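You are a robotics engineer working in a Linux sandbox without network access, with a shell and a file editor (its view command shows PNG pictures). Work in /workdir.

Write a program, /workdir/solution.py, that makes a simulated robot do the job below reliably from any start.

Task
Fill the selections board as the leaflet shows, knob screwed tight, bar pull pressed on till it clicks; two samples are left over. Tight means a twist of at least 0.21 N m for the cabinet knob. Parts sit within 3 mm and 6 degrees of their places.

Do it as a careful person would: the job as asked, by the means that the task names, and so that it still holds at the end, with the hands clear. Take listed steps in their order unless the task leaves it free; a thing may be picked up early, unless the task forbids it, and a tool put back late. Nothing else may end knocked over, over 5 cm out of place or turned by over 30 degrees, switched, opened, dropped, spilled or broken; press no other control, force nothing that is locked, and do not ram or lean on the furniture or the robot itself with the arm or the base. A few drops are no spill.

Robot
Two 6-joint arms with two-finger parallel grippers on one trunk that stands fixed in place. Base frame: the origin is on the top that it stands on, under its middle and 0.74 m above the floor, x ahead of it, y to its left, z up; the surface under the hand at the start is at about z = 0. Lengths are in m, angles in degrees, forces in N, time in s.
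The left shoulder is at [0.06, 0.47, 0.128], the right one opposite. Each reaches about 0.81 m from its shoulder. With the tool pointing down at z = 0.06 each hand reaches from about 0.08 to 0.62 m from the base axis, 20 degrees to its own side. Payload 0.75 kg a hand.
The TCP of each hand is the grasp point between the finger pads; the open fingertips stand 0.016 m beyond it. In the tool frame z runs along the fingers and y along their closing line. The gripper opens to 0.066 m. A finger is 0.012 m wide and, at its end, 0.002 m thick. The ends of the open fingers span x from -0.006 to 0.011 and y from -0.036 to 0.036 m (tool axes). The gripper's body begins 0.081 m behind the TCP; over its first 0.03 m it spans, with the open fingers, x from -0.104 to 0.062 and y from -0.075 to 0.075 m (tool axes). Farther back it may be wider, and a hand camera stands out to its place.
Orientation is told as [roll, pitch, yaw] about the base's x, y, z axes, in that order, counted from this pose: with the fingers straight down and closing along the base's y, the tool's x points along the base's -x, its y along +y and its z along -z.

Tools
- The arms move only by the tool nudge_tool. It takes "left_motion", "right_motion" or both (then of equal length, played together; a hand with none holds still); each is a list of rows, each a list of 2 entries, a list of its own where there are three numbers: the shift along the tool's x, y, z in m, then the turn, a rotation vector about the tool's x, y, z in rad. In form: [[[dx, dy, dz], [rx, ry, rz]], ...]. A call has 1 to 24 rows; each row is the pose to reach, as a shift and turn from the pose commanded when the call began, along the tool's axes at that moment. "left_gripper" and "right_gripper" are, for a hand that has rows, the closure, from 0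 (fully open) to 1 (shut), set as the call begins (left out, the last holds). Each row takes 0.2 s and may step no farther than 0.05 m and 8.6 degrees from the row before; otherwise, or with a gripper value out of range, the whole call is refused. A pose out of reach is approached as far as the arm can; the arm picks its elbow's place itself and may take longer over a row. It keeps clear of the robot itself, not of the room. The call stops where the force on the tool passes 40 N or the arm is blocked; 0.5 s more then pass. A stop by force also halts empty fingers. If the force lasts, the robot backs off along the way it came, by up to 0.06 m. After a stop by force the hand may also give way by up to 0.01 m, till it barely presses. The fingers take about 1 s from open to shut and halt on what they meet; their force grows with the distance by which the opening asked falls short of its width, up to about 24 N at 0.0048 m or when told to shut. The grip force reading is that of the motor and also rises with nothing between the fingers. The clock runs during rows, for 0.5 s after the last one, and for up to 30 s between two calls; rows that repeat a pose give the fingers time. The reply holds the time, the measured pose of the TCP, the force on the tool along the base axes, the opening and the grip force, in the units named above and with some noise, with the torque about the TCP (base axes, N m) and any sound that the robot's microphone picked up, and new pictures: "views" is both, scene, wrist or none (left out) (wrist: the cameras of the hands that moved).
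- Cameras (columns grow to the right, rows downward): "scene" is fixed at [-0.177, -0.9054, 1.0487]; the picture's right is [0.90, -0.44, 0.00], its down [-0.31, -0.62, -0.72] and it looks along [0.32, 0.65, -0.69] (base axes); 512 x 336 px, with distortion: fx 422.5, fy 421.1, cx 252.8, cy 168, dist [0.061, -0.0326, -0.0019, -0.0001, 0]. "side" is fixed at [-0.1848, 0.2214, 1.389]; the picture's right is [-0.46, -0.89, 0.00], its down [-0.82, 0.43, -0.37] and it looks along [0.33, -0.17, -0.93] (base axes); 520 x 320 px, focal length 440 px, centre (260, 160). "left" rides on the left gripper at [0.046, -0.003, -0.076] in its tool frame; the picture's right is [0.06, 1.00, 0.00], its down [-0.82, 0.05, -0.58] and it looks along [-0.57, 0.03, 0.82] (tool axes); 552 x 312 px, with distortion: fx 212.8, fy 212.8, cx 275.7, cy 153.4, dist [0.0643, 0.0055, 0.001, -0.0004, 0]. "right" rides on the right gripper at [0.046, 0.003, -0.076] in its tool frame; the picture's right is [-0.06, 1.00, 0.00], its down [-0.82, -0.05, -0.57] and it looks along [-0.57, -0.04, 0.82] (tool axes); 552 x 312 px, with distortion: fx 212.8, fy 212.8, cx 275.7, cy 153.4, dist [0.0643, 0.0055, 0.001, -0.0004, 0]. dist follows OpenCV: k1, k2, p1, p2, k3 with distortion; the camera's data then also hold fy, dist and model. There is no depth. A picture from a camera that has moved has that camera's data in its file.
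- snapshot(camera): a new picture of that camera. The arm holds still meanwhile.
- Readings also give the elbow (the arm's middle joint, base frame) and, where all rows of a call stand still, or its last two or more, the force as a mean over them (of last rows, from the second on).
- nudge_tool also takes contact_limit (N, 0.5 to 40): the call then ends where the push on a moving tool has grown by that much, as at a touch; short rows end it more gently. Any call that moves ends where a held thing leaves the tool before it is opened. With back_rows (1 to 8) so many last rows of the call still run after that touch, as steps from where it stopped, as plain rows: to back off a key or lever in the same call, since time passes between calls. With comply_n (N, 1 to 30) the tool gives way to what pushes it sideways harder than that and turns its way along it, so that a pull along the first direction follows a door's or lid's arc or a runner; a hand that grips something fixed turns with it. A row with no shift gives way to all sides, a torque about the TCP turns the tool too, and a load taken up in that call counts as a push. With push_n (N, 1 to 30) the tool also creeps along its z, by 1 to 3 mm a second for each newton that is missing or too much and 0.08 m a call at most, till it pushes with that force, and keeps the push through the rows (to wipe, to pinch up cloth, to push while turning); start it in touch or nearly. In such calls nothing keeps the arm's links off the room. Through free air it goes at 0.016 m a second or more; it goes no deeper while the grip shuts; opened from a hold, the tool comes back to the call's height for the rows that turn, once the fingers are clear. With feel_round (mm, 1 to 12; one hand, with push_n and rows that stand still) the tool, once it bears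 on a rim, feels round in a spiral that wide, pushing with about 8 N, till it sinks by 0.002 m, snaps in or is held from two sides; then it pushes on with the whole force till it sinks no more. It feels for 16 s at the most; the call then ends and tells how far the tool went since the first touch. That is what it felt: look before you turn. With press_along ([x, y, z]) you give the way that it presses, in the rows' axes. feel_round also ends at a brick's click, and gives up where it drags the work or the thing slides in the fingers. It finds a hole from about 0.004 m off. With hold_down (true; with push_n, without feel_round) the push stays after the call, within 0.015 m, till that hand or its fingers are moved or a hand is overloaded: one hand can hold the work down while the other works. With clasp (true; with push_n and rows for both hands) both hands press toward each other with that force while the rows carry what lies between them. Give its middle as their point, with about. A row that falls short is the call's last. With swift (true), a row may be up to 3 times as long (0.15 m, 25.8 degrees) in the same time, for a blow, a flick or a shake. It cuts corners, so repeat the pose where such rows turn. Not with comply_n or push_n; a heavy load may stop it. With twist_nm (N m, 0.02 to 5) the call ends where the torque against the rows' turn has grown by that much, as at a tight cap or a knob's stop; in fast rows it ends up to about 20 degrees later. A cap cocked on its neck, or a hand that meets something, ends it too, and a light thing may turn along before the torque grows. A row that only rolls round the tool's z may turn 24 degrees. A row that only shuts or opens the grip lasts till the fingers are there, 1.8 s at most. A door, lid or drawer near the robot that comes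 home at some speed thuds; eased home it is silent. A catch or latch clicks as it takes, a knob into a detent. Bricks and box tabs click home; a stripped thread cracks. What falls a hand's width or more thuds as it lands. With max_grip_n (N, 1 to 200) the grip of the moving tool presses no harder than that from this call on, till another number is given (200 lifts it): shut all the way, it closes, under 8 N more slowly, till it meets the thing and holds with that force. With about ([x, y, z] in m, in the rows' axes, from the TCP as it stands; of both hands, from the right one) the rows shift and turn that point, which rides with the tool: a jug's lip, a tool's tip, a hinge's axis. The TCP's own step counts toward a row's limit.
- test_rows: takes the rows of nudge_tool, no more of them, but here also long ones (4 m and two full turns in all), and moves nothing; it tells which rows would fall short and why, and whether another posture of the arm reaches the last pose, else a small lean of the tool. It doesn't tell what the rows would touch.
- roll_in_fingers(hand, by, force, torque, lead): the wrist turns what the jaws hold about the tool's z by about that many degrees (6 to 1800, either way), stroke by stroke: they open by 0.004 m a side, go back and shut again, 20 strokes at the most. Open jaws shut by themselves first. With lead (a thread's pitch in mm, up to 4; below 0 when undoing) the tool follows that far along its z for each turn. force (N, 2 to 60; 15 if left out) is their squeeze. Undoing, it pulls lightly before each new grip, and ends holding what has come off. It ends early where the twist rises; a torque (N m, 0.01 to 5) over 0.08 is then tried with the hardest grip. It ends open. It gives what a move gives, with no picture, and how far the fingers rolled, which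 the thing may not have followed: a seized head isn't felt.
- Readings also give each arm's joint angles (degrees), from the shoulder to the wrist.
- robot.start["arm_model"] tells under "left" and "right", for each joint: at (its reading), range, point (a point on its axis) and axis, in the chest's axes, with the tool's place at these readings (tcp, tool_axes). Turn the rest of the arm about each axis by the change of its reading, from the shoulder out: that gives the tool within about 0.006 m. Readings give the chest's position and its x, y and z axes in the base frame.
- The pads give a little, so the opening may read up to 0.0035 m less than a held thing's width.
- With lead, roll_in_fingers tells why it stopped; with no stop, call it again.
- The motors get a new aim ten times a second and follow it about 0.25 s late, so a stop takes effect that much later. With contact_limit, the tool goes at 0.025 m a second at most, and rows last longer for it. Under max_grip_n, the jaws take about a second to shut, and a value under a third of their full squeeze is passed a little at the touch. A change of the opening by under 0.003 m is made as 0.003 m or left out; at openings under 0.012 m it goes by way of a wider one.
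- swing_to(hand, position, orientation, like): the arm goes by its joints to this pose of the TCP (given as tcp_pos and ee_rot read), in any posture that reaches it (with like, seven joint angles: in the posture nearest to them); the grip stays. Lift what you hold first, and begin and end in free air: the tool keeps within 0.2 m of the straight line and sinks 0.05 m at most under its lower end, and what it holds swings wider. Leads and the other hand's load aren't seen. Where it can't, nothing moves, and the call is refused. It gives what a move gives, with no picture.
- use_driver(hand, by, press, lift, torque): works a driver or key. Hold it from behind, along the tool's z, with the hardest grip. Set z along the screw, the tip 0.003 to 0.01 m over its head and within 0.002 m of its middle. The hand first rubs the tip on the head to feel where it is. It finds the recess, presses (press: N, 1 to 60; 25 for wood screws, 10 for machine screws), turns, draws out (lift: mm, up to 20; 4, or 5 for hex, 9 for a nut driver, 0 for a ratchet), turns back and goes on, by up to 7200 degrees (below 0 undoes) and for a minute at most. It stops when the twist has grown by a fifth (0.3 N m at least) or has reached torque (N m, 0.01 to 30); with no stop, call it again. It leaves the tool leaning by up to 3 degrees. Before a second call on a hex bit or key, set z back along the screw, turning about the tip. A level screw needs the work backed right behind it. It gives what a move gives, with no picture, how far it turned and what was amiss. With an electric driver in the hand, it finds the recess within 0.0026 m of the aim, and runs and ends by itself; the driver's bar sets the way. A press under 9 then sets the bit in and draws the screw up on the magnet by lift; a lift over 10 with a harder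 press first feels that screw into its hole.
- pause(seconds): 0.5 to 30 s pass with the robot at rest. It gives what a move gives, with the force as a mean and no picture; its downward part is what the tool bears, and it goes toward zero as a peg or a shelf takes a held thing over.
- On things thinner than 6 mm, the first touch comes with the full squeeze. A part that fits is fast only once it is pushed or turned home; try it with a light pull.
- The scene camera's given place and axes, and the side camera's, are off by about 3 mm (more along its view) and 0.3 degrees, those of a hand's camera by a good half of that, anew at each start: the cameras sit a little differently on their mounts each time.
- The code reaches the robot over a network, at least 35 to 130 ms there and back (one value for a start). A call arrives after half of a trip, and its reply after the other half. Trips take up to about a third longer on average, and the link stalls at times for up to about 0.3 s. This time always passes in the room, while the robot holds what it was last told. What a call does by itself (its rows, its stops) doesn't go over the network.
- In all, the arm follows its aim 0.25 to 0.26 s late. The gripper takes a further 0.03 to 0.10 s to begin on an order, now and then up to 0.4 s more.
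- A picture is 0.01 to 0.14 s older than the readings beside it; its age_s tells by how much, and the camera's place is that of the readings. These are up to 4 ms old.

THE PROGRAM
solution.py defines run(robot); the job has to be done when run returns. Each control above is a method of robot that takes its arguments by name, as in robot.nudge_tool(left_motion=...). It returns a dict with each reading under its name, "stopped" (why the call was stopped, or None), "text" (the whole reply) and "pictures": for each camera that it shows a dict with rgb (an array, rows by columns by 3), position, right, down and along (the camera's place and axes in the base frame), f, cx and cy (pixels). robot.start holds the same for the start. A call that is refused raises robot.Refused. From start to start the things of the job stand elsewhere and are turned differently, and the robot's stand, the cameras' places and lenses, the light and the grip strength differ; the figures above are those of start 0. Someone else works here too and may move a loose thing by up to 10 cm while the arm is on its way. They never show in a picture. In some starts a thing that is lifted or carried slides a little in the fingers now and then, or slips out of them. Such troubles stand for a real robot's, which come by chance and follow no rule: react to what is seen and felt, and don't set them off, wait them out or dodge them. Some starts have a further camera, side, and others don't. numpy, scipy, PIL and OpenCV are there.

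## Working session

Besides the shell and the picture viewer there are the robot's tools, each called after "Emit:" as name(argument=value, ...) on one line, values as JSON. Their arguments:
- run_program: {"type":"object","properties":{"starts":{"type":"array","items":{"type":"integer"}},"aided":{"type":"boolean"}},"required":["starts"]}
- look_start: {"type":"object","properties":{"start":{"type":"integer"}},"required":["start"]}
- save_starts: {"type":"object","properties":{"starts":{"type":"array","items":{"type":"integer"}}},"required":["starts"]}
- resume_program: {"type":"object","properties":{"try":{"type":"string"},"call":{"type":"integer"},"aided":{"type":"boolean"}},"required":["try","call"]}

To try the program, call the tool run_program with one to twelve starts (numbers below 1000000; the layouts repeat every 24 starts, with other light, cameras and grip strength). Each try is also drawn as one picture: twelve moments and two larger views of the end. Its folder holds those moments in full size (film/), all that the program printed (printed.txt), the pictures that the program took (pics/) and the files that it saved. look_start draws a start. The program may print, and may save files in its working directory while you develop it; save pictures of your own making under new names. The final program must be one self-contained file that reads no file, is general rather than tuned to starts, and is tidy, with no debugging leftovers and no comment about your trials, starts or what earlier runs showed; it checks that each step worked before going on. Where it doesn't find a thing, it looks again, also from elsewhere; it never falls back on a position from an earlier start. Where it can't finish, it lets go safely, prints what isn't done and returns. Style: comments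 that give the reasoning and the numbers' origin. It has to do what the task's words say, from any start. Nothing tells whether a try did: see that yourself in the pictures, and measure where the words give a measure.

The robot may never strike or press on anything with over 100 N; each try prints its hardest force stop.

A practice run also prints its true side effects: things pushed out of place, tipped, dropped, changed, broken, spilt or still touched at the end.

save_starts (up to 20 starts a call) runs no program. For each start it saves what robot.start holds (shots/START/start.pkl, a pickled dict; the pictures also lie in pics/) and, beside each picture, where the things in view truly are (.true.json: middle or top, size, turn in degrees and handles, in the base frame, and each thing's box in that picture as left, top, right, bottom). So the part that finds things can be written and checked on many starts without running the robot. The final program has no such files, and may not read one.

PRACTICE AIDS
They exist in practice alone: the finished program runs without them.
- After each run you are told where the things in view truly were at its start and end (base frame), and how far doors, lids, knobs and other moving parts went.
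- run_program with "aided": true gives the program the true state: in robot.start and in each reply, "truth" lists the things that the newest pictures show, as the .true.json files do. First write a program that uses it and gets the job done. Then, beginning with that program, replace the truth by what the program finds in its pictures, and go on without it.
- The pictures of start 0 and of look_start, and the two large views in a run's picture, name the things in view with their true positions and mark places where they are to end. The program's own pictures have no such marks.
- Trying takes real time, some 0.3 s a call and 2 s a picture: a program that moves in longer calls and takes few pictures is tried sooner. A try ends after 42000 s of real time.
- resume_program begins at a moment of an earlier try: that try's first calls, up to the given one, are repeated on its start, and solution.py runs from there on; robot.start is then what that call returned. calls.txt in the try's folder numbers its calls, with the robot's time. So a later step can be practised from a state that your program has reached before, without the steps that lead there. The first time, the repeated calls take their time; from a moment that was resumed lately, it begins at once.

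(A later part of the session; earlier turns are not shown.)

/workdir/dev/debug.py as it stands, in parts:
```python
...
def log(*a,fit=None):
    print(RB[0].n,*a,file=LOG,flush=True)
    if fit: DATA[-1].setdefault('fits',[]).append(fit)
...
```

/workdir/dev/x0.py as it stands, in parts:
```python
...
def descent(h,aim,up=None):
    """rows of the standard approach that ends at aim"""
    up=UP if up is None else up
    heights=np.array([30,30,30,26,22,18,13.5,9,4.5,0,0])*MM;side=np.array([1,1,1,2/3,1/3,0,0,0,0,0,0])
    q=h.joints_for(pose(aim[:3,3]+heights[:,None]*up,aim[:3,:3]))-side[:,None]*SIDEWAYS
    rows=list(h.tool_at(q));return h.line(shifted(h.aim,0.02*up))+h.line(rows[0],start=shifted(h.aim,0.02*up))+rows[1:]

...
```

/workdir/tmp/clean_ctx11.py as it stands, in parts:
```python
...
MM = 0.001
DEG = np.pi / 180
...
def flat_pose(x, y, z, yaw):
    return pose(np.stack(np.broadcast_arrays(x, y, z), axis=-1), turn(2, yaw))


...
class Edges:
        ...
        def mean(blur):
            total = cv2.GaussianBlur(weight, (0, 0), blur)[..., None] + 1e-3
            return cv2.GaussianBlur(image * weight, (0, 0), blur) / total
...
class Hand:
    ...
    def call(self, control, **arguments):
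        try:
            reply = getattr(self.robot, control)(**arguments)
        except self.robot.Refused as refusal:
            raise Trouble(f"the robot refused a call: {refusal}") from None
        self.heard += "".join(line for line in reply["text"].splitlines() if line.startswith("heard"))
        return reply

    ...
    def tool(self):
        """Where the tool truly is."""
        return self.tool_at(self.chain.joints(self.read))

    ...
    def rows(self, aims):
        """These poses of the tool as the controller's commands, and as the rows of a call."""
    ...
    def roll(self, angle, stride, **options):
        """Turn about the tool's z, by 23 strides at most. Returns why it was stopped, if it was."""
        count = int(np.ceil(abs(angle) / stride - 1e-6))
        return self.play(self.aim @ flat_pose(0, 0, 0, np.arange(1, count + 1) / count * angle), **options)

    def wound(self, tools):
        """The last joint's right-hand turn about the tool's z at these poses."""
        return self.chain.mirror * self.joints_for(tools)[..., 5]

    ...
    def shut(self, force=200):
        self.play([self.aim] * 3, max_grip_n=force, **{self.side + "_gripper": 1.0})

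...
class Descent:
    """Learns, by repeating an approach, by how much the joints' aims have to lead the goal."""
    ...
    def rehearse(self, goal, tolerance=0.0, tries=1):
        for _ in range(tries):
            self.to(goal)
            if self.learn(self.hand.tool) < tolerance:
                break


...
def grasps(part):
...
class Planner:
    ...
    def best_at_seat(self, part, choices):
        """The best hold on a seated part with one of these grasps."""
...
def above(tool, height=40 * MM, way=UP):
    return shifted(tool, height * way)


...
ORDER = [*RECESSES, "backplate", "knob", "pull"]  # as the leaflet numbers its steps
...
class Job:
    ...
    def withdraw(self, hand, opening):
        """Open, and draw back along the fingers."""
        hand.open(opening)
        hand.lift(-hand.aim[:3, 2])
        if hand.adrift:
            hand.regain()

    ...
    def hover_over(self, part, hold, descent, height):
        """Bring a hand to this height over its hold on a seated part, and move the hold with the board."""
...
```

View /workdir/runs/040_start211/film.png

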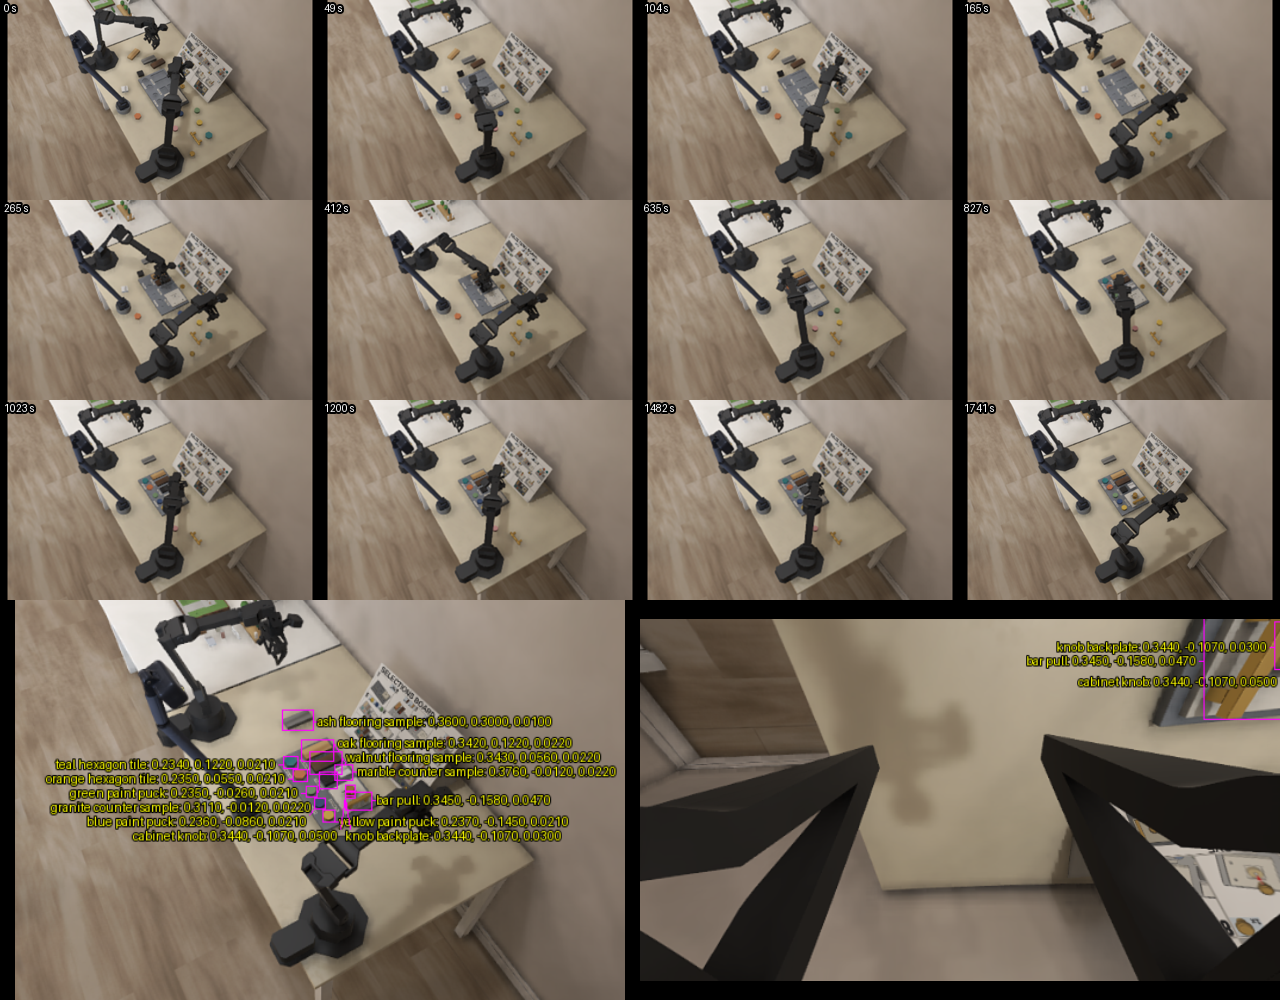

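```bash
cd /workdir && cat > tmp/rigid.py <<'E'
import numpy as np
nom=np.array([(40,135),(40,68),(72,0),(8,0),(-68,135),(-68,68),(-68,-12),(-68,-72),(-68,-132),(40,-95),(40,-95),(40,-146)],float)
end=np.array([(342,122),(343,56),(376,-12),(311,-12),(234,122),(235,55),(235,-26),(236,-86),(237,-145),(344,-107),(344,-107),(345,-158)],float)
a,b=nom-nom.mean(0),end-end.mean(0)
t=np.arctan2((a[:,0]*b[:,1]-a[:,1]*b[:,0]).sum(),(a*b).sum());R=np.array([[np.cos(t),-np.sin(t)],[np.sin(t),np.cos(t)]])
c=end.mean(0)-R@nom.mean(0)
print('board',c.round(1),np.degrees(t).round(2),'worst residual',np.linalg.norm(nom@R.T+c-end,axis=1).max().round(2))
E
python3 tmp/rigid.py; head -c 900 runs/040_start214/calls.txt; echo; grep -n -i -E 'short|stop' runs/040_start214/calls.txt | cut -c1-260 | head -20; for r in runs/040_start*; do echo $r snap $(grep -c -i snap $r/calls.txt) crack $(grep -c -i crack $r/calls.txt) thud $(grep -c -i thud $r/calls.txt); done
```

```text
board [303.4 -12.6] 0.57 worst residual 0.87
1 2.2 s nudge_tool
2 5.2 s nudge_tool
3 8.1 s nudge_tool
4 8.2 s snapshot
5 10.8 s nudge_tool
6 10.9 s snapshot
7 14.2 s nudge_tool
8 14.3 s snapshot
9 18.8 s nudge_tool
10 18.9 s snapshot
11 21.6 s nudge_tool
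12 21.7 s snapshot
13 23.9 s nudge_tool
14 24.0 s snapshot
15 26.2 s nudge_tool
16 26.3 s snapshot
17 30.2 s nudge_tool
18 33.3 s nudge_tool
19 33.3 s snapshot
20 35.9 s nudge_tool
21 35.9 s snapshot
22 38.5 s nudge_tool
23 38.6 s snapshot
24 40.9 s nudge_tool
25 41.0 s snapshot
26 45.6 s nudge_tool
27 45.7 s snapshot
28 48.2 s nudge_tool
29 48.2 s snapshot
30 50.5 s nudge_tool
31 50.6 s snapshot
32 52.9 s nudge_tool
33 52.9 s snapshot
34 56.4 s nudge_tool
35 57.4 s nudge_tool
36 57.5 s test_rows
37 60.7 s nudge_tool
38 60.8 s snapshot
39 60.9 s test_rows
40 64.1 s nudge_tool
41 64.2 s snapshot
42 64.4 s test_rows
43 66.7 s nudge_tool
44 66.8 s snapshot
45 67.0 s test_rows
46 69.6 
runs/040_start208 snap 185 crack 0 thud 0
runs/040_start209 snap 192 crack 0 thud 0
runs/040_start210 snap 179 crack 0 thud 0
runs/040_start211 snap 198 crack 0 thud 0
runs/040_start212 snap 192 crack 0 thud 0
runs/040_start213 snap 179 crack 0 thud 0
runs/040_start214 snap 208 crack 0 thud 0
runs/040_start215 snap 203 crack 0 thud 0
```

```bash
cd /workdir && sed -n 1,300p src/70_job.py | grep -v '#D$'
```

```text
# --------------------------------------------------------------------------------------
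# The job
# --------------------------------------------------------------------------------------
ORDER = [*RECESSES, "backplate", "knob", "pull"]  # as the leaflet numbers its steps

# The height at which a part meets its recess, stud or pins, and how far below that it counts as
# in: about half of what it sinks by a light push. The knob sinks 4 mm, then its thread holds it up.
ENTRY = {"backplate": (STUD_TOP, 10 * MM), "knob": (STUD_TOP, 1.6 * MM), "pull": (PIN_TOP, 4 * MM),
         **dict.fromkeys(RECESSES, (BOARD_TOP, 2.5 * MM))}

# Poses of the left tool, mirrored for the right one, as x, y, z in the base frame, yaw and lean.
PARK = (0.34, 0.42, 0.25, 0, 0)
FIRST_LOOKS = [(0.22, 0.10, 0.24, -25, 0), (0.20, 0.04, 0.28, -10, 0), (0.26, 0.20, 0.28, -60, 0)]
SURVEY = [(0.30, 0.42, 0.28, 60, 0), (0.44, 0.33, 0.28, 0, 15), (0.40, 0.20, 0.28, -35, 20),
          (0.36, 0.33, 0.28, 0, 5), (0.26, 0.30, 0.28, 0, 0), (0.17, 0.26, 0.28, 0, -5),
          (0.12, 0.23, 0.28, 0, -20), (0.14, 0.24, 0.28, -90, 10), (0.24, 0.24, 0.28, -165, 0)]

# Looks at the board that set the joints' errors apart: the point looked at in mm, the tool's
# yaw, lean and roll, and the camera's distance.
BOARD_LOOKS = [((-20, 40), -70, 15, 0, 0.26), ((-40, 30), -30, 5, 12, 0.22), ((-50, 60), 10, 15, 0, 0.22),
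               ((0, 80), -110, 5, -10, 0.22), ((-40, 60), -70, 25, 15, 0.19),
               ((-40, 90), -45, -5, -12, 0.19), ((20, 60), -90, 0, 10, 0.2)]

STROKE = 276 * DEG  # of the wrist on the knob: three calls of 23 slow rows

# Where to try a part, in mm along the tool's x and y, while it won't go in. The recesses leave
# 0.4 mm a side, and a part's place in the fingers is least certain along x.
OFFSETS = [(0, 0), (0, 0), (0.7, 0), (-0.7, 0), (0, 0.7), (0, -0.7), (1.4, 0), (-1.4, 0)]


def station(hand, x, y, z, yaw, lean):
    return hand.base() @ pose([x, hand.outward * y, z], tool_axes(hand.outward * yaw * DEG, lean * DEG))


def looking(hand, at, yaw, lean, roll, distance):
    """The tool's pose that has a point of the board in the picture's upper part, above the fingers."""
    axes = turn(2, hand.outward * yaw * DEG) @ turn(0, hand.outward * roll * DEG) @ tool_axes(0, lean * DEG)
    eye = apply(hand.mount(), distance * unit(np.array([[0, -0.46, 1]])))[0]
    return pose([at[0] * MM, hand.outward * at[1] * MM, BOARD_TOP] - axes @ eye, axes)


def level_spread(shift, angle):
    """How far off a look at the board may be that has slid by this much, but still lies level."""
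    return np.array([shift, shift, 0.7 * MM, 0.15 * DEG, 0.15 * DEG, angle])


def add_sighting(hand, view, shift, angle):
    """Refine a hand's errors on a picture of the board, taken from about where it thinks."""
    mount, share = fit_fingers(view, hand.camera_read, hand.width)
    if share > 0.6:
        hand.finger_shifts.append((mount - hand.camera_read)[:3, 3])
    camera, information, share = fit_board(view, view.pose, np.repeat([shift, angle], 3),
                                           view.pose[:3, 3] + 0.1 * view.pose[:3, 2])
    if share > 0.6:
        hand.sightings.append((view.joints, camera, information))
        hand.calibrate()
    return share > 0.6


def calibrate(hand):
    """Find the board, and from several looks at it the errors of this arm and its camera."""
    for first in FIRST_LOOKS:
        hand.forget()
        hand.move(hand.arc(station(hand, *first)))
        views = [hand.look()]
        hand.base_guess = inverse(locate_board(views[0], pose()))
        views[0].pose = hand.base_guess @ views[0].pose
        if not add_sighting(hand, views[0], 12 * MM, 2.5 * DEG):
            continue
        for look in BOARD_LOOKS:
            goal = looking(hand, *look)
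            if hand.reaches(goal) > 4 * DEG:
                hand.move(hand.arc(goal))
                views.append(hand.look())
                doubt = 3 if len(hand.sightings) < 4 else 1
                add_sighting(hand, views[-1], doubt * 2 * MM, doubt * 0.5 * DEG)
        if (hand.calibrate() < 2).sum() >= 5:  # residuals in units of their expected size
            for view in views:
                view.pose = hand.tool_at(view.joints) @ hand.mount()
            hand.table = table_colour(views)
            return
    raise Trouble(f"the {hand.side} hand's camera does not find the board")


class Job:
    def __init__(self, robot):
        self.hands = [Hand(robot, side) for side in ("left", "right")]
        self.scene = self.planner = None
        self.surveys = 0
        self.done = []

    def prepare(self):
        for hand in self.hands[::-1]:
            hand.move(hand.arc(station(hand, *PARK)))
        for hand in self.hands:
            calibrate(hand)
            hand.move(hand.arc(station(hand, *PARK)))
        self.scene = Scene(self.hands)
        self.planner = Planner(self.scene, self.hands)
        self.survey()

    # ---- getting about ----
    def travel(self, hand, goal, must=False):
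        path = self.planner.route(hand, goal) or must and self.planner.route(hand, goal, must=True)
        if not path:
            raise Trouble(f"the {hand.side} arm finds no clear way")
        hand.move(path)

    def park(self, hand):
        if np.linalg.norm(difference(station(hand, *PARK), hand.aim)) > 0.01:
            self.travel(hand, station(hand, *PARK), True)

    def make_way(self, hand):
        for other in self.hands:
            if other is not hand:
                self.park(other)

    def possible(self, hold):
        """Whether the hand can get to a hold, and to the poses round it that an approach may aim at."""
        self.make_way(hold.hand)
        around = [shifted(hold.tool, [x, y, -3 * MM]) for x, y in rectangle(7 * MM, 7 * MM)]
        return self.planner.route(hold.hand, above(hold.tool, way=hold.way), around) is not None

    def withdraw(self, hand, opening):
        """Open, and draw back along the fingers."""
        hand.open(opening)
        hand.lift(-hand.aim[:3, 2])
        if hand.adrift:
            hand.regain()

    # ---- looking ----
    def survey(self):
        """Look over the whole table with both hands, each time from slightly different places."""
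        views = []
        vary = np.array([15 * MM, 15 * MM, 0, 20, 0]) * np.sin(self.surveys * np.array([2, 4, 0, 2, 0]))
        self.surveys += 1
        for hand in self.hands:
            self.make_way(hand)
            hand.open()
            for look in SURVEY:
                path = self.planner.route(hand, station(hand, *(look + vary)))
                if path is not None:
                    hand.move(path)
                    views.append(hand.look())
        self.scene.read_survey(views)

    def find_board(self):
        """Find the board from above, in case it has been moved by more than a close look can follow."""
        for hand in self.hands:
            self.make_way(hand)
            for look in FIRST_LOOKS:
                path = self.planner.route(hand, station(hand, *look))
                if path is None:
                    continue
                hand.move(path)
                view = hand.look()
                for guess in (self.scene.board, locate_board(view, hand.base())):
                    camera, _, share = fit_board(view, inverse(guess) @ view.pose,
                                                 level_spread(12 * MM, 3 * DEG), np.zeros(3),
                                                 self.scene.seated())
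                    if share > 0.6:
                        self.scene.board = view.pose @ inverse(camera)
                        return
        raise Trouble("the board is not to be seen")

    def sight_loose(self, hand, part, reach):
        """Find a part anew near where it was. Returns the tool's pose at the picture."""
        view = hand.look()
        tilted = abs(part.pose[2, :3]).max() < np.cos(2 * DEG)
        found, score = fit_resting(part, [view], part.pose, reach, 3 * DEG * tilted)
        if score < 0.7 * FOUND:  # one close look has shade and fingers in it; bare table gives under 0.4
            raise Trouble(f"the {part.name} is not where it was")
        part.pose = found
        return view.tool

    def sight_held(self, hand, view):
        """Measure how the part sits in the fingers. The pads leave it free only in their plane."""
        part, expected = hand.held, view.tool @ hand.first_grip
        pads = view.tool @ pose(PAD - 4 * MM * UP)
        spread = np.array([2 * MM, 0.5 * MM, 2 * MM, 0.5 * DEG, 3 * DEG, 0.7 * DEG])
        # Over its backplate the knob's outline is brass on brass, but its bevels show well.
        creases = part.name == "knob"
        last = match_edges(part, [view], expected, pads, spread, view.tool @ hand.grip, creases=creases)
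        # A wider search finds a part that has slid. Shadows can mislead it, so it has to do better.
        slid = search_edges(part, [view], last[0], pads, spread * [1.25, 0, 1.5, 0, 1.3, 0])
        slid = match_edges(part, [view], expected, pads, spread, slid, creases=creases)
        merits = [edge_and_colour_scores(part, [view], T, T[None])[0] for T in (last[0], slid[0])]
        hand.grip = inverse(view.tool) @ (slid[0] if merits[1] > merits[0] + 0.02 else last[0])
        if max(last[1], slid[1]) > 0.8:
            return
        # With so much of its outline unexplained, it may have tipped right over between the pads.
        for angle in (-30 * DEG, 30 * DEG):
            tipped = search_edges(part, [view], stepped(expected, pads, [0, 0, 0, 0, angle, 0]), pads,
                                  spread * [1.5, 0, 1.5, 0, 2.7, 0])
            tipped, share = match_edges(part, [view], tipped, pads, spread)
            if (share > 0.9 and np.linalg.norm(difference(tipped, expected)[3:]) > 18 * DEG
                    and edge_and_colour_scores(part, [view], tipped, tipped[None])[0] > max(merits)):
                hand.grip = inverse(view.tool) @ tipped
                raise Trouble(f"the {part.name} has tipped in the fingers")

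    def sight_board(self, view, part, at, fresh):
        """Measure the board's pose near a part's seat, past that part at its pose at.

        The board is loose, and an arm's errors differ from place to place."""
        board = self.scene.board
        if fresh:
            board = flat_pose(*board[:2, 3], 0, yaw_of(board))
        blockers = self.scene.seated() + [(part.body, inverse(board) @ at)]
        for doubt in (4, 12) if fresh else (1, 4, 12):
            camera, _, share = fit_board(view, inverse(board) @ view.pose,
                                         level_spread(doubt * MM, doubt / 4 * DEG),
                                         self.scene.seat(part)[:3, 3], blockers)
            if share > 0.5:
                self.scene.board = view.pose @ inverse(camera)
                return
        raise Trouble("the board does not show as expected")

    def sight_seated(self, hand, part, height=0.0):
        """Whether a part that the hand has just left is at its seat, or this high over it.

        One look cannot tell a part that is high from one that is near, so it takes two."""
        scene, seat = self.scene, above(self.scene.seat(part), height)
        views, start = [], hand.aim
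        for step in np.array([[0, 0, 0], [70, 0, -15], [25, 60, -15], [25, -60, -15]]) * MM:
            if views:
                path = self.planner.route(hand, start @ pose(step))
                if path is None:
                    continue
                hand.move(path)
            view = hand.look()
            self.sight_board(view, part, scene.board @ seat, True)
            view.pose = inverse(scene.board) @ view.pose
            views.append(view)
            if len(views) == 2:
                break
        sunk = BOARD_TOP - RECESS_FLOOR if part.name in RECESSES else 1 * MM
        spread = np.array([1.5 * MM, 1.5 * MM, 3 * MM, 4 * DEG, 4 * DEG, DEG * (part.period > 0)])
        fits = []
        for guess in (seat, match_colour(part, views, above(seat, 2 * MM), seat, spread)[0]):
            found, share = match_edges(part, views, guess, guess, spread, sunk=sunk)
            fits.append((share + colour_scores(part, views, found, found[None])[0], found))
        score, found = max(fits, key=lambda fit: fit[0])
        rise, aside = part.off(found, seat)
        if score < FOUND:
            part.seated = False
            raise Trouble(f"the {part.name} has not stayed at its place")
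        part.pose = scene.board @ found
        # A part that has caught on a recess's rim is 6 mm high there.
        return rise < 3.5 * MM and aside < 2.5 * MM

    # ---- handling ----
    def take(self, part, hold):
        """Pick a part up. Tells False if it lies so differently that the plan no longer holds."""
        hand, grasp = hold.hand, hold.grasp
        part.pose = hold.pose
        hand.open(hold.opening)
        self.travel(hand, above(hold.tool, way=hold.way))
        # First with the fingertips 6 mm over the part, which somebody may have moved meanwhile.
        hover = (apply(part.pose, part.body.corners)[:, 2].max() + 6 * MM
                 - apply(hold.tool, finger_points(hold.opening))[:, 2].min())
        descent = Descent(hand, hold.way)
        descent.rehearse(above(hold.tool, hover + 4 * MM, hold.way))
        self.sight_loose(hand, part, 7 * MM)
        change = difference(part.pose, hold.pose)
        if np.linalg.norm(change[:2]) > 8 * MM or np.linalg.norm(change[3:]) > 8 * DEG:
            hand.lift(hold.way)
            return False
        descent.rehearse(above(part.pose @ grasp.tool, hover, hold.way), 1.5 * MM, 3)
        for _ in range(4):
            descent.rehearse(part.pose @ grasp.tool)
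            tool = self.sight_loose(hand, part, 1.5 * MM)
            miss = difference(inverse(tool) @ part.pose, inverse(grasp.tool))
            if np.linalg.norm(miss[:3]) < 1.8 * MM:
                break
        if np.linalg.norm(miss[:3]) > 4 * MM:
            raise Trouble(f"the fingers do not get down round the {part.name}")
        hand.shut()
        if not -4 * MM < hand.width - part.width < 1.5 * MM:
            raise Trouble(f"the fingers have not got hold of the {part.name}")
        # Shutting has centred and squared the part between the pads.
        hand.grip = hand.first_grip = moved(inverse(grasp.tool), miss * [1, 0, 1, 0, 1, 0])
        hand.held, hand.source = part, hold
        hand.source.pose = part.pose
        hand.lift(hold.way, self.planner.way_out(hand))
        return True

    def put(self, hold):
        """Set the held part down on the table."""
```

```bash
cd /workdir && sed -n 300,560p src/70_job.py | grep -v '#D$'
```

```text
        """Set the held part down on the table."""
        hand, part = hold.hand, hold.hand.held
        # A part that has slid or tipped is set on its lowest corner, from where it settles by itself.
        goal = hold.pose @ inverse(hand.first_grip)
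        goal = above(goal, part.lowest(hold.pose) - part.lowest(goal @ hand.grip))
        self.travel(hand, above(goal, way=hold.way))
        descent = Descent(hand, hold.way)
        descent.rehearse(above(goal, 12 * MM, hold.way), MM, 3)
        descent.to(above(goal, -3 * MM))  # far from the board, heights are known to about 3 mm
        part.pose = hold.pose
        self.withdraw(hand, hold.opening)

    def set_in(self, hold):
        """Bring the held part into its recess, or onto its stud or pins, and let it go.

        Returns how high over its seat it was left."""
        hand, part, scene = hold.hand, hold.hand.held, self.scene
        seat = pose(scene.seat(part)[:3, 3], (inverse(scene.board) @ hold.pose)[:3, :3])
        entry, depth = ENTRY[part.name][0] - seat[2, 3], ENTRY[part.name][1]
        # With the backplate any lower, the fingertips would touch the door.
        lowest = 3 * MM if part.name == "backplate" else -2 * MM

        def goal(height, offset=(0, 0)):
            return scene.board @ above(seat, height) @ inverse(hand.grip) @ pose([*offset, 0])

        def height():
            return (inverse(scene.board) @ hand.tool @ hand.grip)[2, 3] - seat[2, 3]

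        def measure(fresh):
            view = hand.look()
            self.sight_held(hand, view)
            self.sight_board(view, part, view.tool @ hand.grip, fresh)
            return view.tool

        self.travel(hand, goal(entry + 25 * MM))
        measure(True)
        descent = Descent(hand)
        descent.rehearse(goal(entry + 8 * MM))
        for offset in np.array(OFFSETS) * MM:
            # Rehearse to 3 mm over the entry until the part arrives true, then go on down.
            for _ in range(4):
                descent.to(goal(entry + 3 * MM, offset))
                tool = measure(False)
                descent.learn(tool)
                miss = difference(tool @ hand.grip, goal(entry + 3 * MM, offset) @ hand.grip)
                if (np.hypot(*miss[:2]) < 0.5 * MM and abs(miss[2]) < MM
                        and (abs(miss[5]) < 0.3 * DEG or not part.period)):
                    break
            unloaded, aim = hand.force[2], goal(entry - 2 * MM, offset)
            descent.to(aim)
            for _ in range(16):
                if hand.force[2] > unloaded + 8 or height() < lowest or hand.push(aim, 2 * MM):
                    break
            view = hand.look()
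            self.sight_held(hand, view)  # a part that has caught may have slid up in the fingers
            rise, aside = part.off(hand.tool @ hand.grip, scene.board @ seat)
            if rise < entry - depth and aside < 3 * MM:
                if part.name == "knob":
                    for _ in range(3):
                        hand.roll(FIRST_TURN / 3, 8 * DEG)
                left = max(height(), 0)
                part.pose = scene.board @ above(seat, left)
                self.withdraw(hand, hold.opening)
                return left
            # A fast lift swerves, and would drag the board if the part is in after all.
            for _ in range(12):
                if height() > entry + 2 * MM or hand.push(aim, -3 * MM):
                    break
            if hand.adrift:
                hand.regain()
        raise Trouble(f"the {part.name} does not go into its place")

    def bring(self, part):
        """Take a part to its seat, by way of the table where it needs a new grip."""
        for _ in range(6):
            if part.pose is None:
                raise Trouble(f"the {part.name} is not to be seen")
            taking, giving, final = self.planner.next_move(part, self.possible)
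            hand = taking.hand
            if not self.take(part, taking):
                continue
            if not final:
                self.put(giving)
                continue
            self.sight_held(hand, hand.look())
            hand.heard = ""
            height = self.set_in(giving)
            # The knob and the pull stay high until they are made fast.
            if self.sight_seated(hand, part, height * (part.name in ("knob", "pull"))):
                part.seated = True
                return
        raise Trouble(f"the {part.name} is no nearer to its place")

    # ---- making fast ----
    def hover_over(self, part, hold, descent, height):
        """Bring a hand to this height over its hold on a seated part, and move the hold with the board."""
        hand, board = hold.hand, self.scene.board
        self.make_way(hand)
        hand.open(hold.opening)
        self.travel(hand, above(hold.tool, height + 20 * MM))
        self.sight_board(hand.look(), part, board @ self.scene.seat(part), True)
        hold.tool = self.scene.board @ inverse(board) @ hold.tool
        descent.rehearse(above(hold.tool, height), 0.7 * MM, 3)

    def press(self, part):
        """Press on a seated part's middle with the shut fingers till it snaps."""
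        # The fingertips lie across the pull's bar, so that they cannot slip off it.
        hold = self.planner.best_at_seat(part, [Grasp([0, 0, part.height / MM], tool_axes(90 * DEG))])
        hand, hold.opening, descent = hold.hand, 0.0, Descent(hold.hand)
        self.hover_over(part, hold, descent, 14 * MM)
        descent.to(above(hold.tool, 4 * MM))
        hand.heard, start = "", hand.aim
        for _ in range(30):
            # The arm yields about 1 mm for each newton. A push fit takes up to 25 N, and friction
            # adds to the reading; at that force only the steering goes on.
            stopped = hand.push(hold.tool, 2 * MM * (hand.force[2] < 33))
            if stopped or "snap" in hand.heard:
                break
        hand.move(hand.line(start, 5 * MM) + hand.line(above(start), 10 * MM, start))
        if hand.adrift:
            hand.regain()
        hand.open()
        return hand

    def run_down(self, hand, twists):
        """One stroke on the knob. Tells whether it has turned stiff; else its twists are noted.

        A stop comes 0.3 s late, so the stroke is slow, and the grip so light that it slips
        rather than wrench the thread."""
        for _ in range(3):
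            stopped = hand.roll(STROKE / 3, 4 * DEG, twist_nm=0.1)
            if stopped or hand.twist > np.median(twists) + 0.12:
                return True
            twists.append(hand.twist)
        return False

    def last_turn(self, hand, friction):
        """Turn the knob on in small steps. Tells whether it came up tight."""
        twists = [0.0]
        for _ in range(60):
            hand.roll(0.7 * DEG, DEG)
            twists.append(hand.twist - friction)
            if min(twists[-2:]) > 0.33:  # a single reading can be 0.1 N m too high
                break
        # A weak grip slips before that mark. This is still well over the 0.21 N m asked for.
        return np.minimum(twists[1:], twists[:-1]).max() > 0.27

    def screw_tight(self, knob):
        hold = self.planner.best_at_seat(knob, grasps(knob))
        hand, descent = hold.hand, Descent(hold.hand)
        hold.tool = hold.tool @ flat_pose(0, 0, 0, -STROKE / 2 - hand.wound(hold.tool))
        stiff, twists = False, [0.06]  # about what the wrist's own friction reads as
        for _ in range(20):  # it has about 5 mm to go, at 1 mm a turn
            self.hover_over(knob, hold, descent, 28 * MM)
            descent.rehearse(above(hold.tool, 2.5 * MM), MM, 3)
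            hand.shut(200 if stiff else 12)
            if not -4.5 * MM < hand.width - knob.width < 1.5 * MM:
                raise Trouble("the fingers have not got hold of the knob")
            tight = stiff and self.last_turn(hand, max(np.median(twists), 0.06))
            stiff = not stiff and self.run_down(hand, twists)
            self.withdraw(hand, hold.opening)
            if tight:
                return hand
        raise Trouble("the knob turns without coming tight")

    def make_fast(self, part):
        if part.name == "knob":
            if not self.sight_seated(self.screw_tight(part), part):
                raise Trouble("the knob is tight but not down on its backplate")
        elif part.name == "pull" and not any("snap" in hand.heard for hand in self.hands):
            hand = self.press(part)
            if "snap" not in hand.heard:
                raise Trouble("the pull has not clicked")
            if not self.sight_seated(hand, part):
                raise Trouble("the pull has clicked but does not sit right")

    # ---- the whole ----
    def let_go(self):
        """Put back whatever is held, and bring both hands clear."""
        for hand in self.hands:
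            if hand.held:
                hand.regain()
                try:
                    self.put(hand.source)
                except MISHAPS:
                    self.set_down(hand)
            elif hand.aim[2, 3] < 0.1 or hand.adrift:
                hand.open(hand.width + 12 * MM)
                hand.regain()
                hand.play(hand.line(highest(hand, hand.aim, max(hand.aim[2, 3] + 30 * MM, 70 * MM)), 10 * MM))
        for hand in self.hands:
            self.park(hand)

    def set_down(self, hand):
        """As a last resort, lower what is held till it touches something, and leave it there."""
        while hand.held and (hand.tool @ hand.grip)[2, 3] > 0:
            if hand.play(hand.line(above(hand.aim, -15 * MM), 3 * MM), contact_limit=12):
                break
        self.withdraw(hand, hand.width + 12 * MM)

    def take_stock(self, part):
        """After a trouble, find out anew where things are."""
        self.let_go()
        self.find_board()
        if part.seated:
            hold = self.planner.best_at_seat(part, grasps(part))
            hold.hand.open()
            self.travel(hold.hand, above(hold.tool, 50 * MM))
            self.sight_seated(hold.hand, part, 2 * MM)
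        else:
            self.survey()

    def fit(self, part):
        for attempt in range(6):
            try:
                if attempt:
                    self.take_stock(part)
                if not part.seated:
                    self.bring(part)
                self.make_fast(part)
                self.done.append(part.name)
                return
            except MISHAPS as trouble:
                print(f"{part.name}: {trouble}")
        raise Trouble(f"the {part.name} could not be fitted, and the later steps have to wait for it")


def run(robot):
    job = Job(robot)
    try:
        job.prepare()
        for name in ORDER:
            job.fit(job.scene.parts[name])
    except MISHAPS as trouble:
        print(f"Giving up: {trouble}")
    try:
        job.let_go()
    except MISHAPS as trouble:
        print(f"The hands are not clear: {trouble}")
    left = [name for name in ORDER if name not in job.done]
    print("Not done: " + ", ".join(left) if left else "The board is filled.")
```

```bash
cd /workdir && cat dev/debug.py; echo ------; cat tmp/short.py; echo ------; cat dev/res.sh; echo ------; grep -v '#D$' src/50_hand.py | sed -n 95,301p
```

```text
import pickle,traceback
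np.set_printoptions(precision=2,suppress=True,linewidth=240)
DATA=[];TRUTH={};RB=[None];LOG=open('log.txt','w');B0=[]
def short(n): return {'knob backplate':'backplate','cabinet knob':'knob','bar pull':'pull','selections board':'board','selections leaflet':'leaflet'}.get(n,n.split()[0])
class Rb:
    def __init__(s,robot): s.r=robot;s.start=robot.start;s.Refused=robot.Refused;s.take(robot.start);s.n=0;s.t=0;s.f=open('moves.txt','w')
    def take(s,r):
        for t in r.get('truth') or []: TRUTH[short(t['name'])]=t
        if 'board' in TRUTH and not B0: B0.append(np.array(TRUTH['board']['centre'])*[1,1,0])
        return r
    def __getattr__(s,n):
        def call(**k):
            r=s.take(getattr(s.r,n)(**k));s.n+=1;s.t=r.get('time_s',s.t)
            side='left' if 'left_motion' in k or k.get('hand')=='left' else 'right'
            extra=[l[:250] for l in r['text'].split('\n') if 'joints allow' not in l and 'every row' not in l and not l.startswith(('left_','right_','chest','time','stops so far','picture')) and l]
            if n=='test_rows':
                if extra: print(s.n,n,extra,file=s.f,flush=True)
            elif n!='snapshot':
                print(s.n,r['time_s'],n[:5],side[0],len(k.get(side+'_motion',[])),{a:(round(b,3) if isinstance(b,float) else b) for a,b in k.items() if 'motion' not in a},r[side+'_tcp_pos'],r[side+'_ft_force'],r[side+'_width'],extra,file=s.f,flush=True)
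                if extra: log('!!',n,extra)
            return r
        return call
def log(*a,fit=None):
    print(RB[0].n,*a,file=LOG,flush=True)
    if fit: DATA[-1].setdefault('fits',[]).append(fit)
def mmd(d):
    d=np.array(d,float);return np.r_[d[:3]*1000,d[3:]/DEG].round(1)
def lean_of(T): return round(np.degrees(np.arccos(np.clip(-T[2,2],-1,1)))*np.sign(-T[2,0]+1e-9))
def truth(name):
    t=TRUTH.get(name)
    return f"T{((np.array(t['centre'])-B0[0])*1000).round()} y{t['yaw']} t{t['tilt']}" if t and B0 else ''
def keep(h,view):
    DATA.append(dict(n=RB[0].n,side=h.side,read=view.read,pose=view.pose,tool=view.tool,focal=view.focal,centre=view.centre,dist=view.dist,joints=view.joints,width=h.width,mount=h.mount(),table=h.table,first_grip=h.first_grip,grip=h.grip,held=h.held and h.held.name,board=JOB[0].scene.board if JOB and JOB[0].scene else None,seated=[k for k,p in JOB[0].scene.parts.items() if p.seated] if JOB and JOB[0].scene else []))
def log_survey(S):
    log('survey',S.leaflet is not None and mmd(difference(S.leaflet,pose()))[[0,1,5]],*[f"{k}:{'MISSING' if p.pose is None else (p.pose[:3,3]*1000).round()}"+(f'{p.score:.1f}' if p.pose is not None else '') for k,p in S.parts.items() if not p.seated])
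JOB=[];job_init=Job.__init__
def init(self,robot): JOB.append(self);job_init(self,robot)
Job.__init__=init
run0=run
def run(robot):
    RB[0]=Rb(robot)
    try: run0(RB[0])
    finally: pickle.dump(DATA,open('data.pkl','wb'));print('calls',RB[0].n,'t',RB[0].t)
import io,zlib,base64
class Pk(pickle.Pickler):
    def persistent_id(s,o):
        if o is RB[0]: return 'robot'
        if isinstance(o,type) and globals().get(o.__name__) is o: return o.__name__
class Un(pickle.Unpickler):
    def persistent_load(s,i): return RB[0] if i=='robot' else globals()[i]
def checkpoint(tag,*things):
    S=JOB[0].scene;S.candidates=None;b=io.BytesIO();Pk(b).dump((JOB[0],things,RB[0].n,TRUTH,B0))
    open(f'ck_{RB[0].n}_{tag}.bin','wb').write(zlib.compress(b.getvalue()))
def restore(robot,blob):
    RB[0]=Rb(robot);job,things,n,tr,b0=Un(io.BytesIO(zlib.decompress(base64.b64decode(blob)))).load()
    RB[0].n=n;TRUTH.update(tr);B0[:]=b0;JOB[:]=[job]
    for k,p in make_parts().items(): job.scene.parts[k].body=p.body
    return job,things
def marked(name):
    f=getattr(Job,name)
    def g(self,x,*a,**k):
        part=x if isinstance(x,Part) else x.hand.held
        if part.name in('backplate','knob','pull') or name=='fit': checkpoint(name+'_'+part.name,x)
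        return f(self,x,*a,**k)
    setattr(Job,name,g)
for _n in('fit','set_in','make_fast'): marked(_n)
def finish():
    pickle.dump(DATA,open('data.pkl','wb'));print('calls',RB[0].n)
def log_true(job,hand,view,part,at):
    S=job.scene;b=S.board;T=view.tool@hand.grip
    cam,_,sh=fit_board(view,inverse(b)@view.pose,np.array([2*MM,2*MM,3*MM,.4*DEG,.4*DEG,.4*DEG]),S.seat(part)[:3,3],S.seated()+[(part.body,inverse(b)@T)])
    log('  kin',mmd(difference(T,at)),'seen',mmd(difference(cam@inverse(view.pose)@T,inverse(b)@at)),round(sh,2))
------
ORDER[:]=['backplate','knob','pull']
------
#!/bin/bash
# res.sh CHECKPOINT SCRIPT : build a solution that resumes at the checkpoint and runs go(job,*things) of SCRIPT
cd /workdir; cat src/[0-8]*.py dev/debug.py $2 > solution.py
echo "BLOB='$(base64 -w0 $1)'
def run(robot):
    job,things=restore(robot,BLOB)
    try: go(job,*things)
    finally: finish()" >> solution.py
python3 -m py_compile solution.py; ls -la solution.py
------
    def aim(self):
        """Where the tool has been told to be."""
        return self.tool_at(self.chain.joints(self.command))

    def calibrate(self):
        """Fit the errors to all sightings of the board so far."""
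        q, seen, information = map(np.array, zip(*self.sightings))
        # Play in the joints leaves about 0.3 mm and 0.06 degrees that no fixed error explains.
        play = np.diag([0.3 * MM] * 3 + [0.06 * DEG] * 3) ** 2
        whiten = np.swapaxes(np.linalg.cholesky(np.linalg.inv(np.linalg.inv(information) + play)), 1, 2)

        def misses(steps):
            errors = self.errors + steps
            cameras = (self.base(errors)[:, None] @ self.chain.forward(q + errors[:, None, :6])
                       @ self.mount(errors)[:, None])
            gaps = difference(cameras.reshape(-1, 4, 4), np.tile(seen, (len(steps), 1, 1)))
            return (whiten @ gaps.reshape(len(steps), -1, 6, 1)).reshape(len(steps), -1)

        prior, centre = 1 / ERROR_SPREAD**2, np.zeros(len(ERROR_SPREAD))
        if self.finger_shifts:
            prior[12:15], centre[12:15] = 1 / (0.4 * MM) ** 2, np.median(self.finger_shifts, axis=0)
        for number in range(5):
            miss, jacobian = slopes(misses, len(ERROR_SPREAD))
            size = (miss**2).reshape(-1, 6).mean(axis=1)
            weight = np.repeat(1 / (1 + size / 3) if number else np.ones_like(size), 6)
            self.errors = self.errors - np.linalg.solve(
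                jacobian.T @ (jacobian * weight[:, None]) + np.diag(prior),
                jacobian.T @ (weight * miss) + prior * (self.errors - centre))
        return np.sqrt(size)

    def look(self):
        """A new picture, placed in the world, with the fingers masked."""
        view = View(self.call("snapshot", camera=self.side)["pictures"][self.side])
        both = np.array([self.read, view.read @ inverse(self.camera_read)])
        view.joints = self.chain.joints(both).mean(axis=0)
        view.tool = self.tool_at(view.joints)
        view.pose = view.tool @ self.mount()
        view.hidden = finger_mask(view, self.mount(), self.width)
        if self.table is not None:
            read_colours(view, self.table)
        return view

    # ---- motion ----
    def reaches(self, tools):
        """How far the joints stay from their limits at these poses; below zero if out of reach."""
        return self.chain.margin(self.joints_for(np.asarray(tools)))

    def rows(self, aims):
        """These poses of the tool as the controller's commands, and as the rows of a call."""
        wanted = self.joints_for(np.array(aims))
        joints = np.clip(wanted, *(self.chain.limits + [0.3 * DEG, -0.3 * DEG]).T)
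        if not (abs(wanted - joints) < 2 * DEG).all():
            raise Trouble(f"a pose is out of the {self.side} arm's reach")
        commands = self.chain.forward(joints)
        steps = difference(inverse(self.command) @ commands, pose())
        for before, step in zip(steps, steps[1:]):  # let a turn run on beyond half a circle
            if np.linalg.norm(step[3:] - before[3:]) > np.pi:
                step[3:] -= 2 * np.pi * unit(step[3:])
        return commands, {self.side + "_motion": [[s[:3].tolist(), s[3:].tolist()] for s in steps]}

    def allowed(self, path, then):
        """Whether the controller, which keeps clear of the robot itself, would go along path and on."""
        if self.reaches([*path, *then]).min() < min(self.reaches(self.aim) - DEG, 0):
            return False
        some = np.unique(np.linspace(0, len(path) - 1, 24 - len(then)).round().astype(int))
        return "short" not in self.call("test_rows", **self.rows([*np.array(path)[some], *then])[1])["text"]

    def play(self, aims, **options):
        """One call with a row for each of these poses. Returns why it was stopped, if it was."""
        commands, rows = self.rows(aims)
        reply = self.call("nudge_tool", **rows, **options)
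        self.note(reply)
        stopped = reply["stopped"] or ("it fell short" if "out of reach" in reply["text"] else None)
        self.command = self.read if stopped else commands[-1]
        self.adrift |= bool(stopped)
        # The pads give by up to 3.5 mm, so a narrower reading means empty fingers.
        if self.held and self.width < self.held.width - 5 * MM:
            lost, self.held = self.held, None
            lost.pose, self.adrift = None, True
            raise Trouble(f"the {lost.name} has slipped out of the fingers")
        return stopped

    def move(self, aims):
        """Follow a path of any length; 23 rows a call keep its turn under half a circle."""
        for first in range(0, len(aims), 23):
            stopped = self.play(aims[first:first + 23])
            if stopped:
                raise Trouble(f"the {self.side} arm was stopped: {stopped}")

    def line(self, goal, stride=30 * MM, start=None):
        """Rows along the straight line to goal."""
        start = self.aim if start is None else start
        gap = difference(goal, start)
        count = int(max(np.linalg.norm(gap[:3]) / stride, np.linalg.norm(gap[3:]) / (6 * DEG))) + 1
        return list(moved(start, np.arange(1, count + 1)[:, None] / count * gap))

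    def way_up(self, tools):
        """The shift for each metre of rise: beside the arm's own foot, out and back along the fingers."""
        out = (tools[..., :3, 3] - self.shoulder) * [1, 1, 0]
        back = tools[..., :3, 2] / tools[..., 2:3, 2]
        slant = (np.linalg.norm(out, axis=-1) < 0.18) & ((back * out).sum(axis=-1) > 0)
        return np.where(slant[..., None], back, UP)

    def lift(self, way, aside=0.0):
        """Rise by 45 mm. As friction turns round, the tool swerves 4 to 6 mm toward the shoulder."""
        start = shifted(self.aim, aside + 4 * MM * unit((self.aim[:3, 3] - self.shoulder) * [1, 1, 0]))
        if self.reaches(shifted(start, 45 * MM * way)) < 0:
            start = self.aim
        self.move(self.line(shifted(start, 45 * MM * way), 10 * MM, start))

    def arc(self, goal, start=None, fold=0.0):
        """Rows along a straight line of the joints, which is in reach if both its ends are.

        With fold, up to 1, the arm first draws in, then turns, and then reaches out again."""
        a, b = self.joints_for(np.array([self.aim if start is None else start, goal]))
        share = np.linspace(0, 1, 257)[:, None]
        q = a + np.clip((share - fold / 4) / (1 - fold / 2), 0, 1) * (b - a)
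        drawn = fold * np.minimum(4 * np.minimum(share, 1 - share), 1)
        return thinned(self.tool_at(q + drawn * np.nan_to_num(FOLDED - q)))

    def approach(self, goal, lead, way):
        """Rise, then come down to goal by the one path that all approaches take."""
        q = self.joints_for(pose(goal[:3, 3] + APPROACH_HEIGHTS[:, None] * way, goal[:3, :3]))
        if np.isnan(q).any():
            raise Trouble(f"a pose is out of the {self.side} arm's reach")
        down = self.tool_at(q + lead - APPROACH_SWEEP)
        risen = shifted(self.aim, way * max(down[0, 2, 3] - self.aim[2, 3], 0))
        self.move(self.line(risen, 20 * MM) + [risen] + self.line(down[0], start=risen) + list(down[1:]))

    def push(self, goal, down):
        """Press down a little harder, steering back to goal, off which the soft joints would skid."""
        miss = difference(self.tool, goal) * [1, 1, 0, 1, 1, 0]
        return self.play(self.line(moved(self.aim, -0.7 * miss - [0, 0, down, 0, 0, 0]), 1.5 * MM))

    def roll(self, angle, stride, **options):
        """Turn about the tool's z, by 23 strides at most. Returns why it was stopped, if it was."""
        count = int(np.ceil(abs(angle) / stride - 1e-6))
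        return self.play(self.aim @ flat_pose(0, 0, 0, np.arange(1, count + 1) / count * angle), **options)

    def wound(self, tools):
        """The last joint's right-hand turn about the tool's z at these poses."""
        return self.chain.mirror * self.joints_for(tools)[..., 5]

    def open(self, width=OPEN):
        self.held = None
        self.play([self.aim] * 2, **{self.side + "_gripper": float(np.clip(1 - width / OPEN, 0, 1))})

    def shut(self, force=200):
        self.play([self.aim] * 3, max_grip_n=force, **{self.side + "_gripper": 1.0})

    def regain(self):
        """After a stop the command is known only roughly; an absolute move, upward, sets it anew."""
        command = shifted(self.command, 20 * MM * self.way_up(self.aim))
        angles = Rotation.from_matrix(command[:3, :3] @ TOOL_DOWN).as_euler("xyz", degrees=True)
        joints = np.insert(self.chain.joints(command) / DEG, 2, 0.0)
        reply = self.call("swing_to", hand=self.side, position=command[:3, 3].tolist(),
                          orientation=angles.tolist(), like=joints.tolist())
        self.note(reply)
        self.command, self.adrift = (self.read, True) if reply["stopped"] else (command, False)


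def thinned(path):
    """As few of these close-set poses as keep the steps within 35 mm and 7.5 degrees a row."""
    steps = difference(path[1:], path[:-1])
    sizes = np.maximum(np.linalg.norm(steps[:, :3], axis=1) / (35 * MM),
                       np.linalg.norm(steps[:, 3:], axis=1) / (7.5 * DEG))
    rows, gone = [path[0]], 0.0
    for here, size in zip(path, sizes):
        if gone + size > 1:
            rows.append(here)
            gone = 0.0
        gone += size
    return rows + [path[-1]]


class Descent:
    """Learns, by repeating an approach, by how much the joints' aims have to lead the goal."""

    LIMIT = np.array([1.5, 2, 2, 4, 4, 4]) * DEG  # friction and weight never ask for more

    def __init__(self, hand, way=UP):
        self.hand, self.way, self.lead, self.goal, self.count = hand, way, hand.lead, None, 0

    def to(self, goal):
        self.goal = goal
        self.hand.approach(goal, self.lead, self.way)

    def learn(self, tool):
        """Take in where the last approach has ended, and tell by how far that missed."""
        reached, wanted = self.hand.joints_for(np.array([tool, self.goal]))
        self.count += 1
        # The falling gain averages over the joints' jerks.
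        gain = max(self.count**-0.7, 0.35)
        self.lead = np.clip(self.lead - gain * (reached - wanted), -self.LIMIT, self.LIMIT)
        if self.count == 1:  # a first approach always ends in free air, so it holds for others too
            self.hand.lead = self.hand.lead + 0.6 * (self.lead - self.hand.lead)
        return np.linalg.norm(tool[:3, 3] - self.goal[:3, 3])

    def rehearse(self, goal, tolerance=0.0, tries=1):
        for _ in range(tries):
            self.to(goal)
            if self.learn(self.hand.tool) < tolerance:
                break
```

```bash
cd /workdir && cat > tmp/tight.py <<'E'
ORDER[:]=['backplate','knob']
def knob_truth(hand):
    hand.call('snapshot',camera=hand.side)
    t=TRUTH.get('knob');return (t['yaw'],t['centre'][2])
_last=Job.last_turn
def last_turn(self,hand,friction):
    a=knob_truth(hand);ok=_last(self,hand,friction);tw=hand.twist
    log('TIGHT last_turn',ok,'friction',round(friction,2),'twist',round(tw,2),'knob before',a,'after',knob_truth(hand));return ok
Job.last_turn=last_turn
_fast=Job.make_fast
def make_fast(self,part):
    _fast(self,part)
    if part.name!='knob': return
    for sign,limit in ((1,0.36),(-1,0.6)):
        hold=self.planner.best_at_seat(part,grasps(part));hand,descent=hold.hand,Descent(hold.hand)
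        hold.tool=hold.tool@flat_pose(0,0,0,-hand.wound(hold.tool))
        self.hover_over(part,hold,descent,28*MM);descent.rehearse(above(hold.tool,2.5*MM),MM,3)
        first=knob_truth(hand);hand.shut(200);rows=[]
        for _ in range(25):
            hand.roll(sign*0.5*DEG,DEG);y,z=knob_truth(hand);turned=(y-first[0]+180)%360-180
            rows.append(f'{hand.twist:.2f}/{turned:.1f}')
            if abs(turned)>4 or abs(hand.twist)>limit: break
        log('TIGHT check',sign,first,' '.join(rows));self.withdraw(hand,hold.opening)
    log('TIGHT keys',TRUTH['knob'])
Job.make_fast=make_fast
E
dev/mk.sh tmp/tight.py; grep -n -A14 'def note' src/50_hand.py
```

```text
53:    def note(self, reply):
54-        angles = Rotation.from_euler("xyz", reply[self.side + "_ee_rot"], degrees=True)
55-        self.read = pose(reply[self.side + "_tcp_pos"], angles.as_matrix() @ TOOL_DOWN)
56-        self.width = reply[self.side + "_width"]
57-        self.force = np.array(reply[self.side + "_ft_force"], float)
58-        self.twist = -np.dot(reply[self.side + "_ft_torque"], self.read[:3, 2])  # against a right-hand turn
59-
60-    def call(self, control, **arguments):
61-        try:
62-            reply = getattr(self.robot, control)(**arguments)
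63-        except self.robot.Refused as refusal:
64-            raise Trouble(f"the robot refused a call: {refusal}") from None
65-        self.heard += "".join(line for line in reply["text"].splitlines() if line.startswith("heard"))
66-        return reply
67-
```

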